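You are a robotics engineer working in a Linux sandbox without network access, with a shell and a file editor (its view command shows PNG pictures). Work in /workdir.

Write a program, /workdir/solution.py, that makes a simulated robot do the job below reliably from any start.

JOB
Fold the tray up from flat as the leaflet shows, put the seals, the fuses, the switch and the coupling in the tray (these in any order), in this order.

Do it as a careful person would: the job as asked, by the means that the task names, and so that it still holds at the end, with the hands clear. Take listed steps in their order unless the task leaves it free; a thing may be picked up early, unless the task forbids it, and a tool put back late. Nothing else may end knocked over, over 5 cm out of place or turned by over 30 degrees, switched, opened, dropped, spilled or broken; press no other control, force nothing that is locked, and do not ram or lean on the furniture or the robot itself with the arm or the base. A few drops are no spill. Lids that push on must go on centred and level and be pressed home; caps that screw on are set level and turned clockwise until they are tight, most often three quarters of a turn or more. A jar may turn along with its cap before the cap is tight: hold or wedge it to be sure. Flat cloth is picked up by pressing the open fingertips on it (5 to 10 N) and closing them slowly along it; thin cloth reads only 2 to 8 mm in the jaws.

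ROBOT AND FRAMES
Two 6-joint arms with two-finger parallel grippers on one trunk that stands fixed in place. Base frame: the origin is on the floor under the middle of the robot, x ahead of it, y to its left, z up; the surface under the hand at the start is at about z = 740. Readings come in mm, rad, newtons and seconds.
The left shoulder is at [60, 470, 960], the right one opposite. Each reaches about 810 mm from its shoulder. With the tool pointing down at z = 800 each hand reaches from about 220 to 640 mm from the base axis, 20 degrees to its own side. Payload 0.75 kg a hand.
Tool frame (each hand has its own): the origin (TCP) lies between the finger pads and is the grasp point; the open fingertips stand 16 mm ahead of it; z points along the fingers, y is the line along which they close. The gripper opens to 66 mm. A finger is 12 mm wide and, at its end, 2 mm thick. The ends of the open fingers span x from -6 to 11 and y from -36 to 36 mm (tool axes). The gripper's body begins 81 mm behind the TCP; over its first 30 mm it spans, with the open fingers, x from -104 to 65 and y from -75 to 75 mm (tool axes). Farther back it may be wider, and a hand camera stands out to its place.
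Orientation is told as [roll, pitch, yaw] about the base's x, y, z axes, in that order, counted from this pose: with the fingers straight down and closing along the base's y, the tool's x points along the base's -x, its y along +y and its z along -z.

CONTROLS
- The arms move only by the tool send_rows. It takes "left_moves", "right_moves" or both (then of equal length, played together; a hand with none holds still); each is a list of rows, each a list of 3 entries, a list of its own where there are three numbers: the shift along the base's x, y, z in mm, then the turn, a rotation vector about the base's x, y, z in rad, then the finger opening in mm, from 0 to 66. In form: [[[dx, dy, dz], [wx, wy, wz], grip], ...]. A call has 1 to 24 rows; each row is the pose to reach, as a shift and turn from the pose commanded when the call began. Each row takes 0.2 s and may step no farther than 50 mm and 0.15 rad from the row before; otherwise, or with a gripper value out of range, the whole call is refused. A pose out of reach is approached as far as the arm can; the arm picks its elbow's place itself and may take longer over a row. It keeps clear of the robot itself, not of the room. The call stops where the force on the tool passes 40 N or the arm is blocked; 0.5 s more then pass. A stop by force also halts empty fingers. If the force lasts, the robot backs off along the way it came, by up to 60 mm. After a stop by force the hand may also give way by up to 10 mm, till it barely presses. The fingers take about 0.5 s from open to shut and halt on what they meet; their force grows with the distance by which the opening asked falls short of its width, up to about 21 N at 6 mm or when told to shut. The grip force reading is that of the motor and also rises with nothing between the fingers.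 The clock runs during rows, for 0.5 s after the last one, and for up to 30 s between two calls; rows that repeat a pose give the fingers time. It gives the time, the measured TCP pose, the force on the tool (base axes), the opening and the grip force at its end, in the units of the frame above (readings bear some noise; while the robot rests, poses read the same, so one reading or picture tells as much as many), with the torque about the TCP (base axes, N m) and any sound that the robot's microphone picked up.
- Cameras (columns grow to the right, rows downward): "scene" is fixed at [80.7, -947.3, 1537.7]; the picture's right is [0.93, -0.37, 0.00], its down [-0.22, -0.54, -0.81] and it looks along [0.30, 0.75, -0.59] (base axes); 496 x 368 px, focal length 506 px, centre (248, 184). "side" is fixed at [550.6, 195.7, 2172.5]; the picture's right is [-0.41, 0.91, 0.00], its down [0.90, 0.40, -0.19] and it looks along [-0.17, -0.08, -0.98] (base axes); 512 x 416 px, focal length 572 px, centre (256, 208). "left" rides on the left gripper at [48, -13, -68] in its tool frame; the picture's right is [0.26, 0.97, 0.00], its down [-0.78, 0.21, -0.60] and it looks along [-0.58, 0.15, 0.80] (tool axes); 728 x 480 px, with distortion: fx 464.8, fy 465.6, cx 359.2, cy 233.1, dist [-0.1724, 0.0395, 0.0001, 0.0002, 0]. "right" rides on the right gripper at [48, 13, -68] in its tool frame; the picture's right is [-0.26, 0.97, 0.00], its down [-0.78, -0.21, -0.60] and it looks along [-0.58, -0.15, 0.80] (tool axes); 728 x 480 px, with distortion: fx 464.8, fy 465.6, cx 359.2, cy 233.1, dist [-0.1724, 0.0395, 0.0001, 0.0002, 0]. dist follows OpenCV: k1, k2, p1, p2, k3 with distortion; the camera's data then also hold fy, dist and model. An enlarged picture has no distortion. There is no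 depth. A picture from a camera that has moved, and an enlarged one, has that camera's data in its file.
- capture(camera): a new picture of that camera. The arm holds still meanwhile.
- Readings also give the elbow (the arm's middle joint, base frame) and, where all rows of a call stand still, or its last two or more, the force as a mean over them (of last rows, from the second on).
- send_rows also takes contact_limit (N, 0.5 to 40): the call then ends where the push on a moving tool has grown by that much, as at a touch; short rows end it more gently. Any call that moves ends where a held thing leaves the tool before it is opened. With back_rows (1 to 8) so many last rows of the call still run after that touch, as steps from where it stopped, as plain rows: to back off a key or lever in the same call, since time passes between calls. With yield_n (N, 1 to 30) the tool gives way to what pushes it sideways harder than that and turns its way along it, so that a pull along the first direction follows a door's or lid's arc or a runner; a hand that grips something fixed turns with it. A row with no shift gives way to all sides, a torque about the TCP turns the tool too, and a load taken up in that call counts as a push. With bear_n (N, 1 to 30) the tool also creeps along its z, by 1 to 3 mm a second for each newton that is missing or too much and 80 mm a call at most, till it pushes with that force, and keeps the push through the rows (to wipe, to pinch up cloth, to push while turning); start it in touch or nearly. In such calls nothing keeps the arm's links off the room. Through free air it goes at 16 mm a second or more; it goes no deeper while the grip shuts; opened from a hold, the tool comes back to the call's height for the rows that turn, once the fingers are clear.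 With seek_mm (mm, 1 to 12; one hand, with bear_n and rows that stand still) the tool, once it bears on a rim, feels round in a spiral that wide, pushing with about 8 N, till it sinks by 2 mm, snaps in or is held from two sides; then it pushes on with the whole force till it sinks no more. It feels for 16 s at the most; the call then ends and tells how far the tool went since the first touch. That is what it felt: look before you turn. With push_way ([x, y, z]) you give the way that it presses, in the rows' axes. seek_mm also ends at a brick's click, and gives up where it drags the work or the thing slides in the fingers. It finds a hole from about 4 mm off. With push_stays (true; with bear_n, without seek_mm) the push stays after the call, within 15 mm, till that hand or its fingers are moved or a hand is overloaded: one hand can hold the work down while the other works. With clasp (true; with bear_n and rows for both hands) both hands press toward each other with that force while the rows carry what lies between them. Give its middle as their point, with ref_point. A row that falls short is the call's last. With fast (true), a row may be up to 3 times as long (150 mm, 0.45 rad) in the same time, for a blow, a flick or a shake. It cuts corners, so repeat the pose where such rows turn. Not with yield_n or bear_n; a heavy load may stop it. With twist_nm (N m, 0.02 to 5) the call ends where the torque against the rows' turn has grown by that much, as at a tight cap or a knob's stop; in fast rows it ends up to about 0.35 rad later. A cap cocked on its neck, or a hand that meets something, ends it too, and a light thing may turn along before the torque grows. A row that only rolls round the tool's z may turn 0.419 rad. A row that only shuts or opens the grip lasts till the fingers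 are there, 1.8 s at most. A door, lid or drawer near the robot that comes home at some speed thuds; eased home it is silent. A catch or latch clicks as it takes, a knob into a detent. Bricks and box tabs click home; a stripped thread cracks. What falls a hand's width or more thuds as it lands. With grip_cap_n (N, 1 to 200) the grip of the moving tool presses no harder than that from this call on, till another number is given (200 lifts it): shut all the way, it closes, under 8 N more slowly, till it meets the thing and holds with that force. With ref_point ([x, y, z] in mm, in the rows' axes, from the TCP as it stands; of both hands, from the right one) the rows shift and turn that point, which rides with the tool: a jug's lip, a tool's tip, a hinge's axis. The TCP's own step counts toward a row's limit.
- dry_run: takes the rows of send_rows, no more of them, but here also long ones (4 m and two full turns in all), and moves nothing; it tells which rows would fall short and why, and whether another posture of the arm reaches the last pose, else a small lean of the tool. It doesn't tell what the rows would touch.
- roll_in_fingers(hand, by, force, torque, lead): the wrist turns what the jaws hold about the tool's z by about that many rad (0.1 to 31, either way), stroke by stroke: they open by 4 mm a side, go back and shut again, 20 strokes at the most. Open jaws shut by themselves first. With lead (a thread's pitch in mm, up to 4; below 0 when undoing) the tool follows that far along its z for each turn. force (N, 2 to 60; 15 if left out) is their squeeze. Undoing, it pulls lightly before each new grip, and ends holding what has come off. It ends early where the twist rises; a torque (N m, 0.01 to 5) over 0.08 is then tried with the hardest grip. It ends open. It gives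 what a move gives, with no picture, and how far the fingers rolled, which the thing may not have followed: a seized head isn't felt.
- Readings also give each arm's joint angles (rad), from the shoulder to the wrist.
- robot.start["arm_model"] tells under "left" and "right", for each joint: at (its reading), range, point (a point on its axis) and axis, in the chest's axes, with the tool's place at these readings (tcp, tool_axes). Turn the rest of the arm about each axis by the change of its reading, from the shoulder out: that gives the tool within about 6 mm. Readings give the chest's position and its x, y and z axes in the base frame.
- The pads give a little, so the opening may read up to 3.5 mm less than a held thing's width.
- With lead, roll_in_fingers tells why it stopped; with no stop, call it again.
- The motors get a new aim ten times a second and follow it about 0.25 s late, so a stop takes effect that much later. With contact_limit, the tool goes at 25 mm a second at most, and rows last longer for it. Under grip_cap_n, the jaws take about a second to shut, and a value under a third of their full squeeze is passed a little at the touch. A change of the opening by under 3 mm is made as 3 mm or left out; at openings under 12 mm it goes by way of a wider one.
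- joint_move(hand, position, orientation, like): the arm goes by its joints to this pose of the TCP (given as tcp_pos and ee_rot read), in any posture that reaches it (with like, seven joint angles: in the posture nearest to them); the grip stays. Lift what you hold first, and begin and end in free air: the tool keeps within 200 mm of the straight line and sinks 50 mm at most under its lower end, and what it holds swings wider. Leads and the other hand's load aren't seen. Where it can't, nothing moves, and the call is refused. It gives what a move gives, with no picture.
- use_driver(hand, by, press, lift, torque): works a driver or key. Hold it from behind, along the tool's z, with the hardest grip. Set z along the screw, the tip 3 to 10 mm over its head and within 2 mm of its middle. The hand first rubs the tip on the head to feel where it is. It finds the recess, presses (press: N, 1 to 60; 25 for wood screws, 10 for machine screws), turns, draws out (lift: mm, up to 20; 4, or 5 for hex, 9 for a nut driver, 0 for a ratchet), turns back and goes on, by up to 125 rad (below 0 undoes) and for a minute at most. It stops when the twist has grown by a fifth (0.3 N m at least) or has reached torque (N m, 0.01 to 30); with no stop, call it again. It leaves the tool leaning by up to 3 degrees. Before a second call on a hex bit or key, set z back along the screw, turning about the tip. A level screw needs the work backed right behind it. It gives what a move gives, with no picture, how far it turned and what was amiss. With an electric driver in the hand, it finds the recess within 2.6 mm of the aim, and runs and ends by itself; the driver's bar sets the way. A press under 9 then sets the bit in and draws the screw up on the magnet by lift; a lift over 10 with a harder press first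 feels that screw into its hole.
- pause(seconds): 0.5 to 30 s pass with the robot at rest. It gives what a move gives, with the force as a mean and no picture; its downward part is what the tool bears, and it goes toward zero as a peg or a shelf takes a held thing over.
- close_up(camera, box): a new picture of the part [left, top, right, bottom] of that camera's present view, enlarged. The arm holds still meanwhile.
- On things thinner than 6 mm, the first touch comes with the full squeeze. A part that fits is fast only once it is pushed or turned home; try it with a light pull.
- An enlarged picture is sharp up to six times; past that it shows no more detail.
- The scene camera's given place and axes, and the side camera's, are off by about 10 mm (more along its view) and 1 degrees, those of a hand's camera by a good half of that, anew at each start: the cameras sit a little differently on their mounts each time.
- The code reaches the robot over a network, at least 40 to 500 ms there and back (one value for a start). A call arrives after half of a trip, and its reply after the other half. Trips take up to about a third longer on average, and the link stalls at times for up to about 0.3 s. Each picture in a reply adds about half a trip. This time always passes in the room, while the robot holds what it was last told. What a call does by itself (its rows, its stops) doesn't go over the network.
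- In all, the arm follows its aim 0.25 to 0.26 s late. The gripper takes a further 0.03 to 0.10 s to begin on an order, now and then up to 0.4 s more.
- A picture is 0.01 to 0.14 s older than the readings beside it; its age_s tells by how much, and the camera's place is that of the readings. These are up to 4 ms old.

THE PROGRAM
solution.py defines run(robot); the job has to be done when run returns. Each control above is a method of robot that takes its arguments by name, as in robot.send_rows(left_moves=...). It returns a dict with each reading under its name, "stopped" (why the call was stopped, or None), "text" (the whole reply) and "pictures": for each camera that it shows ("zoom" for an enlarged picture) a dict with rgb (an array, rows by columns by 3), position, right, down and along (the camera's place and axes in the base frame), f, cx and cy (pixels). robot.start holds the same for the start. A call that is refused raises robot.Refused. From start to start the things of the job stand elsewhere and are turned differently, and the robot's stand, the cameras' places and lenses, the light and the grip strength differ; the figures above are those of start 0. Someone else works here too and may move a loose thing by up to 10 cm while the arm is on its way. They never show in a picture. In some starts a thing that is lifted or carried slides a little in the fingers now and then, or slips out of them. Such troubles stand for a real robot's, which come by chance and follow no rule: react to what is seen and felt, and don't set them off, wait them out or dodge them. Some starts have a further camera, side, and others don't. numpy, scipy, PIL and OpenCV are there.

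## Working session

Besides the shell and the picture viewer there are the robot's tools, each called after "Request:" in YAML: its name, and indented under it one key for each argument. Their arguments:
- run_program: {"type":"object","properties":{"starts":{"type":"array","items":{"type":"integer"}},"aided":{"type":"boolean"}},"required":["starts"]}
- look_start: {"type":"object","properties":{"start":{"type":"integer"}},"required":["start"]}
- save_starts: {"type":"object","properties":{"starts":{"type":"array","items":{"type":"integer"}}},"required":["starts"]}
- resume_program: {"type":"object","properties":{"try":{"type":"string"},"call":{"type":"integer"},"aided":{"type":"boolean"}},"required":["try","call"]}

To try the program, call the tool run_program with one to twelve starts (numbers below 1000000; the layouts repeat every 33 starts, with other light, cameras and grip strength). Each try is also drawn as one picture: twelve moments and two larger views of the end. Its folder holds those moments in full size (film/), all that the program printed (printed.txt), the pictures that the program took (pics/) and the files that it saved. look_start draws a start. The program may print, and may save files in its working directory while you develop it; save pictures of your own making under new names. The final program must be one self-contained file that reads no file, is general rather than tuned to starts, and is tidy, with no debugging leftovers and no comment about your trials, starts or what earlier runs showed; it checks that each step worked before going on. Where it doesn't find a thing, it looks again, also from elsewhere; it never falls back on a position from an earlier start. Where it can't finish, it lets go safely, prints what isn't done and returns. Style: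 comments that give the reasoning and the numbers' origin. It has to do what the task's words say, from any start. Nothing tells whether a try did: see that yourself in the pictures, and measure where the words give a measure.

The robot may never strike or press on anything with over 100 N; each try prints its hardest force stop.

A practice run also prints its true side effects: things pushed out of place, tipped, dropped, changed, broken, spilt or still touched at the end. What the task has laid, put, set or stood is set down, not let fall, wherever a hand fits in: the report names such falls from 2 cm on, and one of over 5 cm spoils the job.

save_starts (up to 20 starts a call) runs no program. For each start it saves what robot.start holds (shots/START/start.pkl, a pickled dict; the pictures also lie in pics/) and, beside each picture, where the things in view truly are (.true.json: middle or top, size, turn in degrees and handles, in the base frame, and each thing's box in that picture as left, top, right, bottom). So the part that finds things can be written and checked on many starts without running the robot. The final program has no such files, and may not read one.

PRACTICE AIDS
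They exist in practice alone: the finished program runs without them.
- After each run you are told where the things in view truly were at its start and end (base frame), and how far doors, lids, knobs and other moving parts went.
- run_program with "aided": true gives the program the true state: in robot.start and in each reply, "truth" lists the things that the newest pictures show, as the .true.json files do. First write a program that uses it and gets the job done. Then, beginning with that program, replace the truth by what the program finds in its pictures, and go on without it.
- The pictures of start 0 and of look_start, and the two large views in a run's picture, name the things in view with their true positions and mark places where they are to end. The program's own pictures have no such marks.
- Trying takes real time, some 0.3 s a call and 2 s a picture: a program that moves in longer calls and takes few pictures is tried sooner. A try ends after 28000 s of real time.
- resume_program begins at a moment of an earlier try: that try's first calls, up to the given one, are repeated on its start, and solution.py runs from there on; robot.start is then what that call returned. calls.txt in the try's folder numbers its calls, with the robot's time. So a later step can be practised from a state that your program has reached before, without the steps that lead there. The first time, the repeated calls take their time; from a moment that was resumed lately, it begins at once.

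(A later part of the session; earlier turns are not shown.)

```bash
cd /workdir; cat src/10_math.py src/20_arm.py src/25_room.py src/30_rig.py
```

```text
import itertools

import cv2
import numpy as np
from scipy.ndimage import map_coordinates
from scipy.optimize import least_squares
from scipy.spatial.transform import Rotation

# ---------------------------------------------------------------- geometry

TABLE = 740.0
UP = np.array([0.0, 0.0, 1.0])
FINGERS_DOWN = np.diag([-1.0, 1.0, -1.0])  # the tool's axes at roll = pitch = yaw = 0
rad, deg, norm = np.radians, np.degrees, np.linalg.norm


class Failed(Exception):
    """A step could not be done."""


def vec(*v):
    return np.array(v, float)


def unit(v):
    return np.asarray(v, float) / norm(v)


def turn(rotvec):
    return cv2.Rodrigues(np.asarray(rotvec, float))[0]


def rotvec(R):
    return Rotation.from_matrix(R).as_rotvec()


def rot_x(a):
    c, s = np.cos(a), np.sin(a)
    return np.array([[1, 0, 0], [0, c, -s], [0, s, c]])


def rot_y(a):
    c, s = np.cos(a), np.sin(a)
    return np.array([[c, 0, s], [0, 1, 0], [-s, 0, c]])


def rot_z(a):
    c, s = np.cos(a), np.sin(a)
    return np.array([[c, -s, 0], [s, c, 0], [0, 0, 1]])


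def wrap(a, period=2 * np.pi):
    return (a + period / 2) % period - period / 2


def tool_axes(along, x_hint):
    """Tool orientation whose fingers point `along` and whose x is nearest to `x_hint`."""
    z = unit(along)
    x = unit(np.asarray(x_hint, float) - z * (z @ x_hint))
    return np.column_stack([x, np.cross(z, x), z])


# ---------------------------------------------------------------- the arms

# Link sizes as robot.start["arm_model"] gives them; the fingertips stand 16 mm ahead of the TCP.
ELBOW = vec(59.55, 0, 300)
UPPER_ARM, ELBOW_BEND = norm(ELBOW), np.arctan2(ELBOW[0], ELBOW[2])
FOREARM, HAND, TIP = 300.0, 199.7, 16.0
JOINT_LOW = vec(-3.0, -1.75, 0.45, -2.2, 0.2, -3.0)    # ranges, less a stretched elbow or wrist
JOINT_HIGH = vec(3.0, 1.15, 3.05, 2.2, 2.14, 3.0)
STIFFNESS = vec(145, 200, 360, 55, 110, 30) * 1000     # N mm per rad, from pressing on the bench


class Pose:
    """Where a hand is to be: the point `at` (tool axes, from the middle of the fingertips) goes to
    `point`; `push` is the force (N) that it is to put on what it touches there."""

    def __init__(self, point, R, gap=0.0, at=(0, 0, 0), push=(0, 0, 0)):
        self.R, self.gap, self.at = R, float(np.clip(gap, 0, 66)), vec(*at)
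        self.point, self.push = vec(*point), vec(*push)

    @property
    def tip(self):
        return self.point - self.R @ self.at

    def but(self, shift=(0, 0, 0), gap=None, push=None):
        return Pose(self.point + shift, self.R, self.gap if gap is None else gap, self.at,
                    self.push if push is None else push)

    def toward(self, other, t):
        start = self.tip + self.R @ other.at
        return Pose(start + t * (other.point - start), turn(t * rotvec(other.R @ self.R.T)) @ self.R,
                    self.gap + t * (other.gap - self.gap), other.at, self.push + t * (other.push - self.push))


class Arm:
    """One arm: its kinematics, its calibration and what its motors were last told."""

    def __init__(self, name):
        self.name = name
        self.side = 1 if name == "left" else -1
        self.shoulder = vec(60, 470 * self.side, 960)
        # Errors found by calibration: joint zeros (6), the hand camera's shift and turn on its
        # mount (3 + 3), and the shift and turn of the whole arm (3 + 3).
        self.errors = np.zeros(18)
        self.q = self.aim = self.told = self.goal = self.lag = None
        self.gap = 66.0

    def forward(self, q):
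        """TCP and tool axes as the robot itself reckons them from joint angles."""
        m = -self.side
        R = rot_z(m * q[0]) @ rot_y(q[1])
        p = self.shoulder + R @ ELBOW
        R = R @ rot_y(q[2])
        p = p + R[:, 2] * FOREARM
        R = R @ rot_z(m * q[3]) @ rot_y(q[4]) @ rot_z(m * q[5])
        return p + R[:, 2] * HAND, R

    def inverse(self, p, R):
        """Joint angles for a TCP pose (elbow up, wrist bent down), or None."""
        m = -self.side
        w = p - R[:, 2] * HAND - self.shoulder
        c = (w @ w - UPPER_ARM ** 2 - FOREARM ** 2) / (2 * UPPER_ARM * FOREARM)
        if abs(c) > 1:
            return None
        bend, azimuth = np.arccos(c), np.arctan2(w[1], w[0])
        lean = np.arctan2(np.hypot(w[0], w[1]), w[2]) - np.arctan2(FOREARM * np.sin(bend), UPPER_ARM + FOREARM * c)
        M = (rot_z(azimuth) @ rot_y(lean + bend)).T @ R
        return vec(m * azimuth, lean - ELBOW_BEND, bend + ELBOW_BEND, m * np.arctan2(M[1, 2], M[0, 2]),
                   np.arccos(np.clip(M[2, 2], -1, 1)), m * np.arctan2(M[2, 1], -M[2, 0]))

    def true_tool(self, q=None, errors=None):
        """Where the middle of the fingertips truly is, and the tool's true axes."""
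        e = self.errors if errors is None else errors
        p, R = self.forward((self.q if q is None else q) + e[:6])
        B = turn(e[15:18])
        return self.shoulder + e[12:15] + B @ (p + R[:, 2] * TIP - self.shoulder), B @ R

    def joints_for(self, pose):
        """Joint readings at which the hand truly has this pose, or None if it is out of reach."""
        e = self.errors
        B = turn(-e[15:18])
        R = B @ pose.R
        q = self.inverse(self.shoulder + B @ (pose.tip - e[12:15] - self.shoulder) - R[:, 2] * TIP, R)
        if q is None or (q < JOINT_LOW).any() or (q > JOINT_HIGH).any():
            return None
        return q - e[:6]

    def where(self, at=(0, 0, 0)):
        tip, R = self.true_tool()
        return tip + R @ at

    def slack(self, q):
        """How far the aim must lead each joint to move it backward and forward. Friction makes this
        dead band; at shoulder and elbow it is lopsided, as gravity helps one way."""
        reach = np.sin(q[1] + ELBOW_BEND)
        return (vec(-3.3, -22.6 - 33 * reach, -12.5, -3.5, -4, -3.5) / 1000,
                vec(3.3, 2.1 - 7 * reach, 2.1, 3.5, 4.5, 3.5) / 1000)

    def give(self, q, pose):
        """How far the aim must lie beyond each joint for the hand to push with pose.push."""
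        if not pose.push.any():
            return np.zeros(6)
        points = [p + R @ (pose.at + TIP * UP) for p, R in map(self.forward, q + np.vstack([np.zeros(6), 1e-5 * np.eye(6)]))]
        return (np.array(points[1:]) - points[0]) / 1e-5 @ pose.push / STIFFNESS

    def aims_along(self, poses):
        """Motor aims that take the joints through these poses in spite of their friction."""
        aims, q, lag, give = [], self.goal_q, self.lag, self.give(self.goal_q, self.goal)
        for pose in poses:
            new = self.joints_for(pose)
            if new is None:
                raise Failed(f"the {self.name} hand can't reach {pose.tip.round()}")
            # The lead swings over to the other side of the band within 1/12 of the band's width.
            new_give = self.give(new, pose)
            lag = np.clip(lag + 12 * (new - q + new_give - give), *self.slack(new))
            q, give = new, new_give
            aims.append((q + lag + give, pose, q, lag))
        return aims


# ---------------------------------------------------------------- clearance

# A hand as balls (x, y, z, radius; tool axes from the fingertips): the rail, the bracket that stands
# out to x = -104, the hand camera, the body up to the wrist.
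HAND_BALLS = np.array([(0, y, -113, 20) for y in (-57, -28, 28, 57)]
                      + [(-85, 0, -122, 28), (-45, 0, -122, 28), (48, 0, -100, 24),
                         (0, 0, -140, 42), (0, 0, -180, 35), (0, 0, -216, 35)], float)
DECK = vec(182, 835)  # the robot's own deck reaches to this x and z


def arm_balls(arm, q, gap, errors=None):
    """Middles and radii of balls that fill a hand and its forearm; the first six are the fingers."""
    tip, R = arm.true_tool(q, errors)
    fingers = [(3, s * (gap / 2 + 0.2 * d), -d, 5 + 0.2 * d) for s in (1, -1) for d in (25, 50, 75)]
    balls = np.vstack([fingers, HAND_BALLS])
    middles = tip + balls[:, :3] @ R.T
    elbow = arm.shoulder + rot_z(-arm.side * q[0]) @ rot_y(q[1]) @ ELBOW
    forearm = middles[-1] + np.outer((0.2, 0.4, 0.6, 0.8), elbow - middles[-1])
    return np.vstack([middles, forearm]), np.r_[balls[:, 3], [32] * 4]


def ball_gap(a, b):
    return (norm(a[0][:, None] - b[0], axis=2) - a[1][:, None] - b[1]).min()


def deck_gap(balls):
    middles, radii = balls
    return (np.hypot(np.maximum(middles[:, 0] - DECK[0], 0), np.maximum(middles[:, 2] - DECK[1], 0)) - radii).min()


class Room:
    """What the hands keep clear of: bench, deck, leaflet and the loose parts."""

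    def __init__(self):
        self.leaflet = None   # middle of its lower edge, and its axes: along that edge, up the sheet, out of it
        self.parts = {}

    def gap(self, balls):
        middles, radii = balls
        gaps = [middles[6:, 2] - radii[6:] - TABLE, deck_gap(balls)]
        if self.leaflet is not None:
            p = (middles - self.leaflet[0]) @ self.leaflet[1]
            gaps.append(norm(p - np.clip(p, (-210, 0, -150), (210, 297, 0)), axis=1) - radii)
        gaps += [part.distance(middles) - radii for part in self.parts.values()]
        return min(g.min() for g in gaps)
GLIDE_STEP = vec(0.07, 0.06, 0.07, 0.12, 0.1, 0.13)  # rad a row
AMPLE = 20.0                                        # mm of clearance past which more is no better


def rest_pose(arm):
    return Pose((310, 330 * arm.side, 910), rot_z(-0.5 * arm.side) @ FINGERS_DOWN, 66)


class Rig:
    """The robot, moved in true coordinates."""

    def __init__(self, robot):
        self.robot = robot
        self.left, self.right = self.arms = Arm("left"), Arm("right")
        self.heard, self.room = [], Room()
        self.read(robot.start)

    def read(self, reply):
        self.reply = reply
        for arm in self.arms:
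            # The TCP reading is less noisy than the joints' own.
            R = Rotation.from_euler("xyz", reply[arm.name + "_ee_rot"]).as_matrix() @ FINGERS_DOWN
            joints = np.delete(reply[arm.name + "_joint angles"], 2)
            q = arm.inverse(vec(*reply[arm.name + "_tcp_pos"]), R)
            arm.q = q if q is not None and abs(q - joints).max() < 0.02 else joints
            arm.gap = reply[arm.name + "_finger_gap"]
            arm.force = vec(*reply[arm.name + "_wrist_force"])
        return reply

    def jump(self, arm, pose):
        """Move by the joints through free air. This also makes the motors' aim known exactly."""
        q = arm.joints_for(pose)
        if q is None:
            raise Failed(f"the {arm.name} hand can't reach {pose.tip.round()}")
        p, R = arm.forward(q)
        self.read(self.robot.joint_move(hand=arm.name, position=p.tolist(), like=np.insert(q, 2, 0).tolist(),
                                        orientation=Rotation.from_matrix(R @ FINGERS_DOWN).as_euler("xyz").tolist()))
        self.resync(arm, q, pose.gap if arm.goal is None else arm.goal.gap)

    def resync(self, arm, aim, gap):
        """Go on from where the arm has truly got to."""
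        arm.aim, arm.goal_q, arm.lag = aim, arm.q, np.clip(aim - arm.q, *arm.slack(arm.q))
        arm.goal = Pose(*arm.true_tool(), gap)

    def move(self, ways, step=25.0, **options):
        """Take each arm through its list of poses, `step` mm a row; the n-th poses are reached
        together. Returns why the robot stopped short, or None."""
        ways = {arm: way if isinstance(way, list) else [way] for arm, way in ways.items()}
        fine = {arm: [] for arm in ways}
        for i in range(max(map(len, ways.values()))):
            legs = {arm: (fine[arm][-1] if fine[arm] else arm.goal, way[min(i, len(way) - 1)])
                    for arm, way in ways.items()}
            # A turn counts as the arc that it makes 220 mm out, about the hand's length.
            size = max(max(norm(b.tip - a.tip), 220 * norm(rotvec(b.R @ a.R.T))) for a, b in legs.values())
            n = max(1, int(np.ceil(size / step - 1e-6)))
            for arm, (a, b) in legs.items():
                fine[arm] += [a.toward(b, k / n) for k in range(1, n + 1)]
        return self.play({arm: arm.aims_along(poses) for arm, poses in fine.items()}, **options)

    def glide(self, goals):
        """Take hands through free air to their poses, evenly in the joints."""
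        ways = {}
        for arm, pose in goals.items():
            q = arm.joints_for(pose)
            if q is None:
                raise Failed(f"the {arm.name} hand can't reach {pose.tip.round()}")
            ways[arm] = arm.goal_q, q
        n = max(2, int(np.ceil(max(abs((b - a) / GLIDE_STEP).max() for a, b in ways.values()))))
        return self.play({arm: arm.aims_along([Pose(*arm.true_tool(a + (b - a) * k / n), goals[arm].gap) for k in range(1, n)]
                                              + [goals[arm]]) for arm, (a, b) in ways.items()})

    def play(self, aims, **options):
        rows = []
        last = {arm: arm.aim for arm in aims}
        for i in range(len(next(iter(aims.values())))):
            parts = 1  # a row may step 50 mm and 0.15 rad at most
            for arm in aims:
                (p, R), (p2, R2) = arm.forward(last[arm]), arm.forward(aims[arm][i][0])
                parts = max(parts, int(max(norm(p2 - p) / 45, norm(rotvec(R2 @ R.T)) / 0.14)) + 1)
            rows += [{arm: (last[arm] + (aims[arm][i][0] - last[arm]) * k / parts, *aims[arm][i][1:]) for arm in aims}
                     for k in range(1, parts + 1)]
            last = {arm: aims[arm][i][0] for arm in aims}
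        for i in range(0, len(rows), 24):
            batch, moves = rows[i:i + 24], {}
            for arm in aims:
                p0, R0 = arm.forward(arm.aim)
                moves[arm.name + "_moves"] = [[(p - p0).tolist(), rotvec(R @ R0.T).tolist(), row[arm][1].gap]
                                              for row in batch for p, R in [arm.forward(row[arm][0])]]
            reply = self.read(self.robot.send_rows(**moves, **options))
            self.heard.append(reply["text"])
            for arm in aims:
                arm.aim, arm.goal, arm.goal_q, arm.lag = batch[-1][arm]
            if reply["stopped"]:
                for arm in aims:
                    self.resync(arm, arm.q, arm.goal.gap)
                return reply["stopped"]
        return None

    def settle(self, arm, within=0.7, tries=3, axes=(0, 1, 2)):
        """Nudge a hand in free air till it is where it was sent."""
        for _ in range(tries):
            if norm((arm.where(arm.goal.at) - arm.goal.point)[list(axes)]) < within:
                break
            miss = arm.goal_q - arm.q
            low, high = arm.slack(arm.q)
            # A joint that has to go on is led by what it lacks; one that has to go back crosses the band.
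            lead = arm.aim - arm.q
            lag = np.where(miss > 0, np.maximum(lead, high), np.minimum(lead, low))
            lag = np.where(abs(miss) < 0.0008, arm.aim - arm.goal_q, lag)
            self.play({arm: [(arm.goal_q + lag, arm.goal, arm.goal_q, lag)]})

    def other(self, arm):
        return self.right if arm is self.left else self.left

    def sweep(self, stroke):
        """The balls that an arm fills in a stroke, and its least clearance (mm) from the room, from the
        card and from the ends of its reach. None if a pose is out of reach or a joint would have to unwind."""
        arm = stroke.arm
        joints = [arm.joints_for(pose) for pose in stroke.keys]
        if any(q is None for q in joints) or abs(np.diff(joints, axis=0)).max() > 2:
            return None
        balls = [arm_balls(arm, q, pose.gap) for q, pose in zip(joints, stroke.keys)]
        spare = min(min(self.room.gap(b), 600 - norm(b[0][15] - arm.shoulder), 100 * (q[4] - 0.15),
                        100 * (JOINT_HIGH - q).min() + 5, 100 * (q - JOINT_LOW)[[0, 1, 3, 5]].min() + 5)
                    for b, q in zip(balls, joints))
        # The robot cuts a move short where the motors' aim, as it reckons it, comes near the deck.
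        spare = min([spare] + [deck_gap(arm_balls(arm, q + arm.give(q, pose), pose.gap, np.zeros(18))) - 4
                               for q, pose in zip(joints, stroke.keys)])
        first = 6 if stroke.touches else 0
        for (middles, radii), card in zip(balls, stroke.card):
            if len(card):
                spare = min(spare, 4 + ball_gap((middles[first:], radii[first:]), (card, 0)))
        return (np.vstack([b[0] for b in balls]), np.concatenate([b[1] for b in balls])), spare

    def choose(self, *option_lists, beside=None):
        """From each list of strokes (one list a hand) take the one that has most clearance and least
        cost; `beside` is a hand that stays where it is. Returns the score and the strokes."""
        lists = []
        for options in option_lists:
            swept = [(stroke, self.sweep(stroke)) for stroke in options]
            lists.append([(stroke, s[0], min(s[1], AMPLE)) for stroke, s in swept if s and s[1] > 0])
        if beside:
            lists.append([(None, arm_balls(beside, beside.goal_q, beside.goal.gap), AMPLE)])
        best = -np.inf, None
        for picks in itertools.product(*lists):
            spare, cost = min(p[2] for p in picks), sum(p[0].cost for p in picks if p[0])
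            if len(picks) == 2 and spare - cost > best[0]:
                spare = min(spare, ball_gap(picks[0][1], picks[1][1]))
            if spare > 0 and spare - cost > best[0]:
                best = spare - cost, [p[0] for p in picks if p[0]]
        return best

    def travel(self, arm, pose):
        """Take a hand through free air to a pose, round its own side if the direct way is too close."""
        other = self.other(arm)
        fixed = arm_balls(other, other.goal_q, other.goal.gap)

        def spare(way):
            joints = [arm.goal_q] + [arm.joints_for(p) for p in way]
            if any(q is None for q in joints):
                return -np.inf
            balls = [arm_balls(arm, a + (b - a) * t, 66) for a, b in zip(joints, joints[1:]) for t in np.arange(1, 10) / 10]
            return min(min(self.room.gap(b), ball_gap(b, fixed), b[0][:6, 2].min() - TABLE - 65, 12) for b in balls)
        aside = vec(-25, 110 * arm.side, 30)
        ways = [[pose], [pose.but(aside), pose], [arm.goal.but(aside), pose], [arm.goal.but(aside), pose.but(aside), pose],
                [arm.goal.but(aside), rest_pose(arm), pose.but(aside), pose], [rest_pose(arm), pose]]
        for stop in max(ways, key=spare):
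            self.glide({arm: stop})

    def look(self, camera):
        return View(self.robot.capture(camera=camera)["pictures"][camera], self, camera)
```

```bash
cd /workdir; cat src/35_tray.py src/40_vision.py src/60_fold.py
```

```text
# ---------------------------------------------------------------- the tray

# Tray frame: origin on the bench under the middle of the floor, y along the tray, x across it, away
# from the robot. Sizes are measured in rectified pictures of the flat blank.
CARD = 3.0
HALF_WIDTH, HALF_LENGTH, WALL_EDGE = 66.5, 108.2, 119.3
EAR_CREASE, TOP_CREASE, INNER_CREASE, INNER_EDGE = 105.0, 161.4, 168.2, 219.0
SIGNS = (1, -1)

# Each panel: the panel that it hangs on, a point of the crease, and the way out from it when flat.
CREASES = {}
for s in SIGNS:
    CREASES["wall", s] = None, vec(s * HALF_WIDTH, 0, CARD / 2), vec(s, 0, 0)
    CREASES["outer", s] = None, vec(0, s * HALF_LENGTH, CARD / 2), vec(0, s, 0)
    CREASES["top", s] = ("outer", s), vec(0, s * TOP_CREASE, CARD / 2), vec(0, s, 0)
    CREASES["inner", s] = ("top", s), vec(0, s * INNER_CREASE, CARD / 2), vec(0, s, 0)
    for end in SIGNS:
        CREASES["ear", s, end] = ("wall", s), vec(0, end * EAR_CREASE, CARD / 2), vec(0, end, 0)

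# The panels' corners in the flat blank.
SHAPES = {None: vec((66.5, -108.2), (66.5, 108.2), (-66.5, 108.2), (-66.5, -108.2))}
for s in SIGNS:
    SHAPES["wall", s] = vec((66.5, -105.5), (119.3, -105.5), (119.3, 105.5), (66.5, 105.5)) * (s, 1)
    SHAPES["outer", s] = vec((68, 108.2), (68, 161.4), (-68, 161.4), (-68, 108.2)) * (1, s)
    SHAPES["top", s] = vec((64, 161.4), (64, 168.2), (-64, 168.2), (-64, 161.4)) * (1, s)
    SHAPES["inner", s] = vec((64, 168.2), (61, 219), (-61, 219), (-64, 168.2)) * (1, s)
    for end in SIGNS:
        SHAPES["ear", s, end] = vec((117.3, 105), (114.8, 142.3), (101.6, 167.4), (73.5, 167.4), (69.8, 163.5), (69.8, 105)) * (s, end)
RIMS = {name: np.array([(*(a + (b - a) * t), CARD / 2) for a, b in zip(corners, np.roll(corners, -1, 0))
                        for t in np.arange(0, 1, 14 / max(14, norm(b - a)))]) for name, corners in SHAPES.items()}


class Frame:
    """The tray's place on the bench, and the angle by which each panel is folded."""

    def __init__(self, x, y, yaw, folds=None):
        self.numbers, self.yaw = vec(x, y, yaw), yaw
        self.origin, self.R = vec(x, y, TABLE), rot_z(yaw)
        self.folds = dict(folds or dict.fromkeys(CREASES, 0.0))

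    def at(self, *p):
        return self.origin + np.asarray(p[0] if len(p) == 1 else p, float) @ self.R.T

    def way(self, *v):
        return np.asarray(v[0] if len(v) == 1 else v, float) @ self.R.T

    def local(self, p):
        return (p - self.origin) @ self.R

    def folded(self, degrees):
        return Frame(*self.numbers, {**self.folds, **{panel: rad(a) for panel, a in degrees.items()}})

    def panel(self, name):
        """Turn and shift that take a panel from the flat blank to its place in the base frame."""
        if name is None:
            return self.R, self.origin
        parent, crease, out = CREASES[name]
        R, shift = self.panel(parent)
        fold = turn(np.cross(out, UP) * self.folds[name])
        return R @ fold, shift + R @ (crease - fold @ crease)

    def on(self, name, *p):
        """Where a point of the flat blank is now."""
        R, shift = self.panel(name)
        return shift + np.asarray(p[0] if len(p) == 1 else p, float) @ R.T

    def hand(self, along, x_hint):
        return tool_axes(self.way(along), self.way(x_hint))

    def card_points(self, changes=({},)):
        """Points along the rims of all panels that stand off the bench, as the tray goes through these changes."""
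        points = np.vstack([self.folded(change).on(name, RIMS[name]) for change in changes for name in CREASES])
        return points[points[:, 2] > TABLE + 8]
# ---------------------------------------------------------------- pictures

class View:
    """A picture with its camera. A hand camera's place follows from the arm's calibration."""

    def __init__(self, picture, rig, camera):
        self.data, self.rgb, self.camera = picture, picture["rgb"], camera
        self.place = vec(*picture["position"])
        self.axes = Rotation.from_matrix(np.column_stack([picture[k] for k in ("right", "down", "along")])).as_matrix()
        self.arm = next((arm for arm in rig.arms if arm.name == camera), None)
        if self.arm:
            self.q = self.arm.q
            p, R = self.arm.forward(self.q)
            self.mount = R.T @ (self.place - p) - TIP * UP, R.T @ self.axes
            self.place, self.axes = self.pose_with(self.arm.errors)

    def pose_with(self, errors):
        tip, R = self.arm.true_tool(self.q, errors)
        return tip + R @ (self.mount[0] + errors[6:9]), R @ turn(errors[9:12]) @ self.mount[1]

    def pixels(self, points, place=None, axes=None):
        """Pixels of points in the base frame (far off the picture for those behind the camera)."""
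        d = self.data
        c = (points - (self.place if place is None else place)) @ (self.axes if axes is None else axes)
        depth = np.maximum(c[..., 2], 1e-3)
        x, y = c[..., 0] / depth, c[..., 1] / depth
        if "dist" in d:
            k, r = d["dist"], np.minimum(x * x + y * y, 1.6)
            f = 1 + k[0] * r + k[1] * r * r + k[4] * r ** 3
            x, y = x * f + 2 * k[2] * x * y + k[3] * (r + 2 * x * x), y * f + k[2] * (r + 2 * y * y) + 2 * k[3] * x * y
        return np.stack([d["cx"] + d["f"] * x, d["cy"] + d.get("fy", d["f"]) * y], -1)

    def rays(self, pixels):
        d = self.data
        K = np.array([[d["f"], 0, d["cx"]], [0, d.get("fy", d["f"]), d["cy"]], [0, 0, 1]])
        xy = cv2.undistortPoints(np.asarray(pixels, float).reshape(-1, 1, 2), K, vec(*d.get("dist", [0] * 5)))[:, 0]
        return np.c_[xy, np.ones(len(xy))] @ self.axes.T

    def on_plane(self, pixels, z):
        rays = self.rays(pixels)
        return self.place + rays * ((z - self.place[2]) / rays[:, 2:])


# ---------------------------------------------------------------- the blank

OUTLINE = [(119.3, 0), (119.3, 105.5), (117.3, 105.5), (114.8, 142.3), (101.6, 167.4), (73.5, 167.4), (69.8, 163.5),
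           (68, 162), (64, 162), (61, 219), (48, 219), (46, 222), (24, 222), (22, 219), (0, 219)]
SLOT = [(21.1, 99.7), (21.1, 104.4), (48.7, 104.4), (48.7, 99.7)]


def blank_edges():
    """Points on the flat blank's top edges: place, outward normal, and whether it is a fine cut."""
    lines = [(OUTLINE[i], OUTLINE[i + 1], 0) for i in (0, 2, 3, 4, 8, 9, 13)]
    lines += [(SLOT[i], SLOT[(i + 1) % 4], 1) for i in range(4)]
    lines += [((69.8, 160), (69.8, 108), 1), ((68, 116), (68, 160), 1)]
    rows = []
    for mirror in ((1, 1), (1, -1), (-1, 1), (-1, -1)):
        for a, b, fine in lines:
            a, d = vec(*a), vec(*b) - a
            n = max(1, int(norm(d) / 3))
            rows += [[*(a + d * (i + 0.5) / n) * mirror, CARD, *unit([d[1], -d[0]]) * mirror, 0, fine] for i in range(n)]
    rows = np.array(rows)
    return rows[:, :3], rows[:, 3:6], rows[:, 6] > 0


EDGE_POINTS, EDGE_NORMALS, EDGE_FINE = blank_edges()


class Sighting:
    """Edges of the blank found in one picture: model points, the pixels they lie at, and the normals there."""

    def __init__(self, view):
        self.view = view
        rgb = view.rgb.astype(np.float32)
        # Red less blue is high on the card's face, and low on the bench and on the card's dark cut edges.
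        self.brown = cv2.GaussianBlur(rgb[..., 0] - rgb[..., 2], (0, 0), 0.7)
        self.level = np.percentile(self.brown, 97)
        light = rgb.max(-1)
        dark = (light < 0.42 * np.percentile(light, 80)) & (self.brown < 0.3 * self.level)
        self.hidden = cv2.dilate(cv2.morphologyEx(dark.astype(np.uint8), cv2.MORPH_OPEN, np.ones((15, 15))), np.ones((11, 11)))

    def search(self, tray, place, axes, reach):
        use = ~EDGE_FINE if reach > 10 else np.ones(len(EDGE_FINE), bool)
        points, normals = EDGE_POINTS[use], EDGE_NORMALS[use]
        uv, beside, out = (self.view.pixels(tray.at(points + d), place, axes) for d in (0, np.cross(UP, normals), normals))
        h, w = self.brown.shape
        ok = (uv > 4).all(1) & (uv < (w - 4, h - 4)).all(1)
        points, uv, n, out = points[ok], uv[ok], (beside - uv)[ok, ::-1] * (1, -1), (out - uv)[ok]
        n *= (np.sign((n * out).sum(1)) / norm(n, axis=1))[:, None]
        s = np.arange(-reach - 1, reach + 1.01, 0.5)
        line = uv[:, None] + s[:, None] * n[:, None] - 0.5
        profile = map_coordinates(self.brown, [line[..., 1], line[..., 0]], order=1, mode="nearest")
        fall, s = profile[:, :-4] - profile[:, 4:], s[2:-2]
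        i, r = np.clip(fall.argmax(1), 1, len(s) - 2), np.arange(len(uv))
        a, b, c = fall[r, i - 1], fall[r, i], fall[r, i + 1]
        found = uv + (s[i] + 0.5 * np.clip((a - c) / np.minimum(a - 2 * b + c, -1e-6) / 2, -1, 1))[:, None] * n
        cell = np.clip(found.astype(int), 0, (w - 1, h - 1))
        ok = (b > 0.18 * self.level) & (self.hidden[cell[:, 1], cell[:, 0]] == 0)
        self.points, self.found, self.normals = points[ok], found[ok], n[ok]

    def misses(self, tray, place, axes):
        return ((self.view.pixels(tray.at(self.points), place, axes) - self.found) * self.normals).sum(1)

    def fit_camera(self, tray, reaches=(40, 25, 12, 6, 3, 2)):
        """Find the camera's pose against the blank. Returns whether the outline fits."""
        place, axes = self.view.place, self.view.axes
        x = np.zeros(6)
        for reach in reaches:
            self.search(tray, place + x[:3], turn(x[3:]) @ axes, reach)
            if len(self.points) < 25:
                return False
            prior = max(1, reach / 4) / vec(20, 20, 20, 0.08, 0.08, 0.08)
            fit = least_squares(lambda x: np.r_[self.misses(tray, place + x[:3], turn(x[3:]) @ axes), x * prior], x,
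                                loss="cauchy", f_scale=max(0.4, reach / 6), x_scale=[1, 1, 1, 0.005, 0.005, 0.005])
            x = fit.x
        # The camera's pose in the tray's frame, and a weight that tells how well each part of it is known.
        self.place, self.axes = tray.local(place + x[:3]), tray.R.T @ turn(x[3:]) @ axes
        J = fit.jac[:-6] @ np.kron(np.eye(2), tray.R)
        floor = np.diag(vec(0.3, 0.3, 0.3, 0.0015, 0.0015, 0.0015) ** 2)
        self.weight = np.linalg.cholesky(np.linalg.inv(np.linalg.inv(J.T @ J + np.diag(prior ** 2) / 100) + floor)).T
        self.miss = np.median(abs(fit.fun[:-6]))
        return self.miss < 0.45

    def pose_miss(self, tray, errors):
        place, axes = self.view.pose_with(errors)
        return self.weight @ np.r_[tray.local(place) - self.place, rotvec(tray.R.T @ axes @ self.axes.T)]


# What the task says of the errors: joints some degrees, camera mounts about 6 mm and 0.6 degrees.
ERROR_SIZES = vec(0.02, 0.01, 0.01, 0.05, 0.03, 0.03, 6, 6, 6, 0.012, 0.012, 0.012, 1.5, 1.5, 1.5, 0.003, 0.003, 0.003)


def calibrate(rig, sightings, tray):
    """Fit both arms' errors and the blank's place to hand-camera sightings of the blank at rest."""
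    def misses(x):
        errors = dict(zip(rig.arms, x[3:].reshape(2, 18) * ERROR_SIZES))
        frame = Frame(*tray.numbers + x[:3] * (10, 10, 0.05))
        return np.concatenate([s.pose_miss(frame, errors[s.view.arm]) for s in sightings] + [x[:3] / 3, x[3:]])
    fit = least_squares(misses, np.r_[0, 0, 0, rig.left.errors / ERROR_SIZES, rig.right.errors / ERROR_SIZES],
                        loss="soft_l1", f_scale=2)
    rig.left.errors, rig.right.errors = fit.x[3:].reshape(2, 18) * ERROR_SIZES
    return Frame(*tray.numbers + fit.x[:3] * (10, 10, 0.05)), np.sqrt(np.mean(fit.fun[:6 * len(sightings)] ** 2))


# ---------------------------------------------------------------- folding strokes

YIELD = 15.0  # degrees up to which a crease springs all the way back


def kept(bend):
    """The angle that a crease keeps after it was bent this far."""
    return 0.62 * (bend - YIELD)


class Stroke:
    """One way for one hand to do a step: its key poses (the first in free air), the card's points at each of
    them, whether the fingers are meant to touch that card, and a cost (in mm of clearance) for being second best."""
    card, touches, cost = (), True, 0.0


def lowest_corner(R):
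    """The tool x of that corner of a fingertip (which spans x = -1 to 9) that is lowest."""
    return 4 - 5 * np.clip(R[2, 0] * 20, -1, 1)


class Hold(Stroke):
    """The shut fingers pin the floor to the bench, leaning out of the other hand's way."""

    PRESS = 18.0
    touches = False

    def __init__(self, arm, tray, spot, lean, spin, card):
        R = tray.hand((0, -arm.side * np.sin(lean), -np.cos(lean)), (0, arm.side, 0)) @ rot_z(spin)
        self.arm, self.pose = arm, Pose(tray.at(*spot, CARD), R, 0, (lowest_corner(R), 0, 0))
        self.keys, self.card = [self.pose.but(85 * UP), self.pose.but(push=-self.PRESS * UP)], [(), card]
        self.cost = 10 * lean + abs(spin) + abs(spot[1]) / 6

    def press(self, rig):
        rig.travel(self.arm, self.keys[0])
        rig.move({self.arm: self.pose.but(7 * UP)}, 15)
        rig.move({self.arm: [self.pose, self.pose.but(push=-self.PRESS * UP)]}, 3)

    def lift(self, rig):
        rig.move({self.arm: [self.pose, self.pose.but(6 * UP)]}, 3)
        rig.move({self.arm: self.keys[0]})


def holds(arm, tray, x, ys, changes):
    card = tray.card_points(changes)
    return [Hold(arm, tray, (x, y * arm.side), lean, spin, card)
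            for y in ys for lean in (0.2, 0.4, 0.55, 0.7) for spin in (0, np.pi / 2, -np.pi / 2, np.pi)]


class Pinch(Stroke):
    """A flat panel offers only its 3 mm edge. One finger presses on the card next to the crease, the
    other squeezes the edge, and the hand rolls about the first: friction takes the panel along."""

    PRESS = 17.0   # N on the inner finger; much more trips the robot's 40 N stop
    LEVEL = -2.2   # degrees of roll that put the outer fingertip just over the bench

    def __init__(self, arm, tray, spot, out, width, roll, lean, flip):
        self.arm, self.width, self.roll = arm, width, roll
        self.spot, self.axis = tray.at(*spot, CARD), tray.way(np.cross(out, UP))
        # The hand leans, if it must, along the crease toward its shoulder.
        back = self.axis * np.sign(self.axis @ (arm.shoulder - self.spot))
        self.R = tool_axes(-np.cos(lean) * UP - np.sin(lean) * back, flip * back)
        self.outer = np.sign(self.R[:, 1] @ tray.way(out))
        self.keys = [self.pose(self.LEVEL).but(80 * UP)] + [self.pose(a, self.PRESS) for a in np.linspace(self.LEVEL, roll, 4)]
        self.card, self.cost = [tray.card_points()] * 5, 20 * abs(lean) + abs(spot[1]) / 12 * (roll < 5)

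    def pose(self, roll, press=0.0, gap=66, span=66):
        return Pose(self.spot, turn(self.axis * rad(roll)) @ self.R, gap,
                    (lowest_corner(self.R), -self.outer * span / 2, 0), -press * UP)

    def biting(self, roll):
        return self.pose(roll, self.PRESS, 0, self.width)

    def holds(self):
        return self.arm.gap > self.width - 14

    def land(self, rig):
        rig.travel(self.arm, self.keys[0])
        rig.move({self.arm: self.pose(self.LEVEL).but(8 * UP)})
        rig.settle(self.arm, 1.0, axes=(0, 1))
        rig.move({self.arm: [self.pose(self.LEVEL), self.keys[1]]}, 3)

    def bite(self, rig, *squeezes):
        """The soft pad pops off the edge in a sudden squeeze, so this grows by steps."""
        rig.move({self.arm: [self.biting(self.LEVEL)] * 6}, grip_cap_n=5)
        for squeeze in squeezes:
            rig.move({self.arm: [self.biting(self.LEVEL)] * 3}, grip_cap_n=squeeze)
        say('    bit', self.arm.name, self.arm.gap, rig.reply[self.arm.name + '_finger_force'])


def roll_up(rig, pinches, roll):
    """Roll pinching hands up together and let go. Returns whether the panel came along all the way."""
    reached = Pinch.LEVEL
    for goal in np.linspace(reached, roll, 4)[1:]:
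        if all(p.holds() for p in pinches):
            rig.move({p.arm: [p.biting(a) for a in np.linspace(reached, goal, 4)] for p in pinches}, 6)
            reached = goal
            say('    rolled', goal, [p.arm.gap for p in pinches])
    held = all(p.holds() for p in pinches)
    # Open and roll back before rising, or the outer finger hooks the panel.
    rig.move({p.arm: [p.pose(reached, 0, 0, p.arm.gap), p.pose(reached, 0, 66, p.arm.gap).but(3 * UP)] for p in pinches}, 8)
    rig.move({p.arm: [p.pose(reached).but(3 * UP), p.pose(p.LEVEL).but(5 * UP)] for p in pinches}, 12)
    rig.move({p.arm: p.keys[0] for p in pinches})
    return held


def lift_flap(rig, pinch, *squeezes):
    pinch.land(rig)
    pinch.bite(rig, *squeezes)
    return roll_up(rig, [pinch], pinch.roll)


def pinches(arm, tray, *how):
    return [Pinch(arm, tray, *how, lean, flip) for lean in (0, 0.15, -0.15, 0.3, -0.3, 0.45) for flip in (1, -1)]


def ear_pinches(arm, tray, side, end):
    return pinches(arm, tray, (88 * side, 105 * end), vec(0, end, 0), 62.5, 32)


def wall_pinches(arm, tray, side):
    return [p for y in (10, 35) for p in pinches(arm, tray, (58 * side, y * arm.side), vec(side, 0, 0), 61, 2)]


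class PushWall(Stroke):
    """One open finger, slanted like a ramp, takes a long wall round its crease."""

    RAMP, GAP = 0.2, 50.0
    FORCE, PRELOAD = 4.0, 7.0  # N: what bends the crease, and the push toward it that keeps the edge on the ramp

    def __init__(self, arm, tray, side, y, lean, flip, start, bend):
        self.arm, self.tray, self.side, self.y, self.start, self.bend = arm, tray, side, y, start, bend
        self.wall = "wall", side
        self.R = turn(tray.way(0, side * self.RAMP, 0)) @ tray.hand((0, -arm.side * np.sin(lean), -np.cos(lean)), (0, flip * arm.side, 0))
        self.finger = vec(lowest_corner(self.R), np.sign(self.R[:, 1] @ tray.way(side, 0, 0)) * self.GAP / 2, 0)
        self.depth = min(11, (WALL_EDGE - HALF_WIDTH) * np.sin(rad(start)))
        angles = np.linspace(start, bend, 4)
        self.keys = [self.pose(start, 9).but(75 * UP)] + [self.pose(a) for a in angles]
        self.card = [()] + [tray.card_points([{self.wall: a}]) for a in angles]
        self.cost = 10 * lean + abs(y) / 12

    def pose(self, angle, off=0.0):
        tray = self.tray.folded({self.wall: angle})
        R = tray.panel(self.wall)[0]
        preload = self.PRELOAD * np.clip((60 - angle) / 25, 0, 1)
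        push = 0 * UP if off else self.FORCE * min(1, angle / YIELD) * R[:, 2] - preload * self.side * R[:, 0]
        if angle < 90 - deg(self.RAMP):
            # The wall's edge rides on the finger's face, a little above the tip,
            return Pose(tray.on(self.wall, self.side * (WALL_EDGE + off), self.y, 0), self.R, self.GAP, self.finger - self.depth * UP, push)
        # and later the tip bears on the wall's back.
        return Pose(tray.on(self.wall, self.side * (WALL_EDGE - self.depth), self.y, -off), self.R, self.GAP, self.finger, push)

    def reached(self):
        x, _, z = self.tray.local(self.arm.where(self.finger)) - (self.side * HALF_WIDTH, 0, CARD / 2)
        return deg(np.arctan2(z, self.side * x) + CARD / 2 / np.hypot(x, z))

    def approach(self, rig):
        rig.travel(self.arm, self.keys[0])
        rig.move({self.arm: self.pose(self.start, 6).but(6 * UP)}, 15)
        rig.settle(self.arm, 1.0, axes=(0, 1))
        rig.move({self.arm: self.pose(self.start, 6).but(push=-3 * UP * (self.depth < 11))}, 3)

    def push(self, rig):
        arm = self.arm
        rig.move({arm: self.pose(self.start)}, 2)
        tell(rig, arm, self.tray, 'in')
        rig.move({arm: [self.pose(a) for a in np.arange(self.start, self.bend - 8, 4)]}, 4)
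        tell(rig, arm, self.tray, 'up')
        aim = self.bend - 8
        for _ in range(4 * (self.bend > 90)):
            aim += np.clip(self.bend - self.reached(), 2, 12)
            rig.move({arm: self.pose(aim)}, 3)
            if self.reached() > self.bend - 1.5:
                break
        say('    reached', self.reached())
        rest = kept(self.bend) - 8
        rig.move({arm: [self.pose(a, 0.1) for a in np.arange(self.bend - 10, rest, -10)] + [self.pose(rest, 12)]}, 10)
        rig.move({arm: arm.goal.but(60 * UP)})


def wall_pushes(arm, tray, side, start, bend):
    return [PushWall(arm, tray, side, y * arm.side, lean, flip, start, bend)
            for y in (45, 70, 92) for lean in (0.1, 0.3, 0.5) for flip in (1, -1)]


def lift_wall(rig, pinch, push):
    """A long wall's crease is too stiff for a pinch to bend for good. So the pinch lifts the edge only by
    4 mm, the other hand's finger gets under it, and the pinching hand goes on pinning the floor."""
    push.approach(rig)
    pinch.land(rig)
    pinch.bite(rig, 8)
    rig.move({pinch.arm: pinch.biting(pinch.roll)}, 6)
    say('    lifted', pinch.arm.gap, peek(rig, pinch.arm, (100, 60, 660, 430)))
    rig.move({push.arm: [push.pose(push.start, 0.1), push.pose(push.start)]}, 2)
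    rig.move({pinch.arm: [pinch.pose(pinch.roll, pinch.PRESS)] * 2})
    say('    under', peek(rig, push.arm, (100, 60, 660, 430)))
    push.push(rig)
    rig.move({pinch.arm: [pinch.pose(pinch.roll), pinch.pose(pinch.roll).but(6 * UP)]}, 3)
    rig.move({pinch.arm: pinch.keys[0]})


class PushEar(Stroke):
    """The shut fingers, hanging behind an ear, sweep it round its upright crease."""

    def __init__(self, arm, tray, side, lean, spin, bend):
        self.arm, self.tray, self.side, self.bend = arm, tray, side, bend
        self.ear = "ear", side, arm.side
        self.R = tray.hand((0, -arm.side * np.sin(lean), -np.cos(lean)), (0, arm.side, 0)) @ rot_z(spin)
        self.start = deg(tray.folds[self.ear]) - 35
        self.keys = [self.pose(self.start).but(50 * UP)] + [self.pose(a) for a in (self.start, 0, 90, bend)]
        self.cost = 20 * lean + abs(spin)

    def pose(self, angle):
        # 12 mm above their tips the shut fingers are about 16 mm thick; there they meet the ear's top edge.
        return Pose(self.tray.folded({self.ear: angle}).on(self.ear, self.side * 114.5, self.arm.side * 138, -8), self.R, 0, (3.5, 0, -12))

    def work(self, rig):
        arm = self.arm
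        rig.travel(arm, self.keys[0])
        rig.move({arm: self.keys[1]}, 15)
        rig.move({arm: [self.pose(a) for a in np.linspace(self.start, self.bend, 22)]}, 7)
        rig.settle(arm)
        rig.move({arm: [self.pose(a) for a in np.linspace(self.bend, 60, 9)]}, 10)
        rig.move({arm: arm.goal.but(55 * UP)})


def ear_pushes(arm, tray, side, bend):
    return [PushEar(arm, tray, side, lean, spin, bend) for lean in (0.05, 0.2, 0.35) for spin in (0, np.pi / 2, -np.pi / 2, np.pi)]
```

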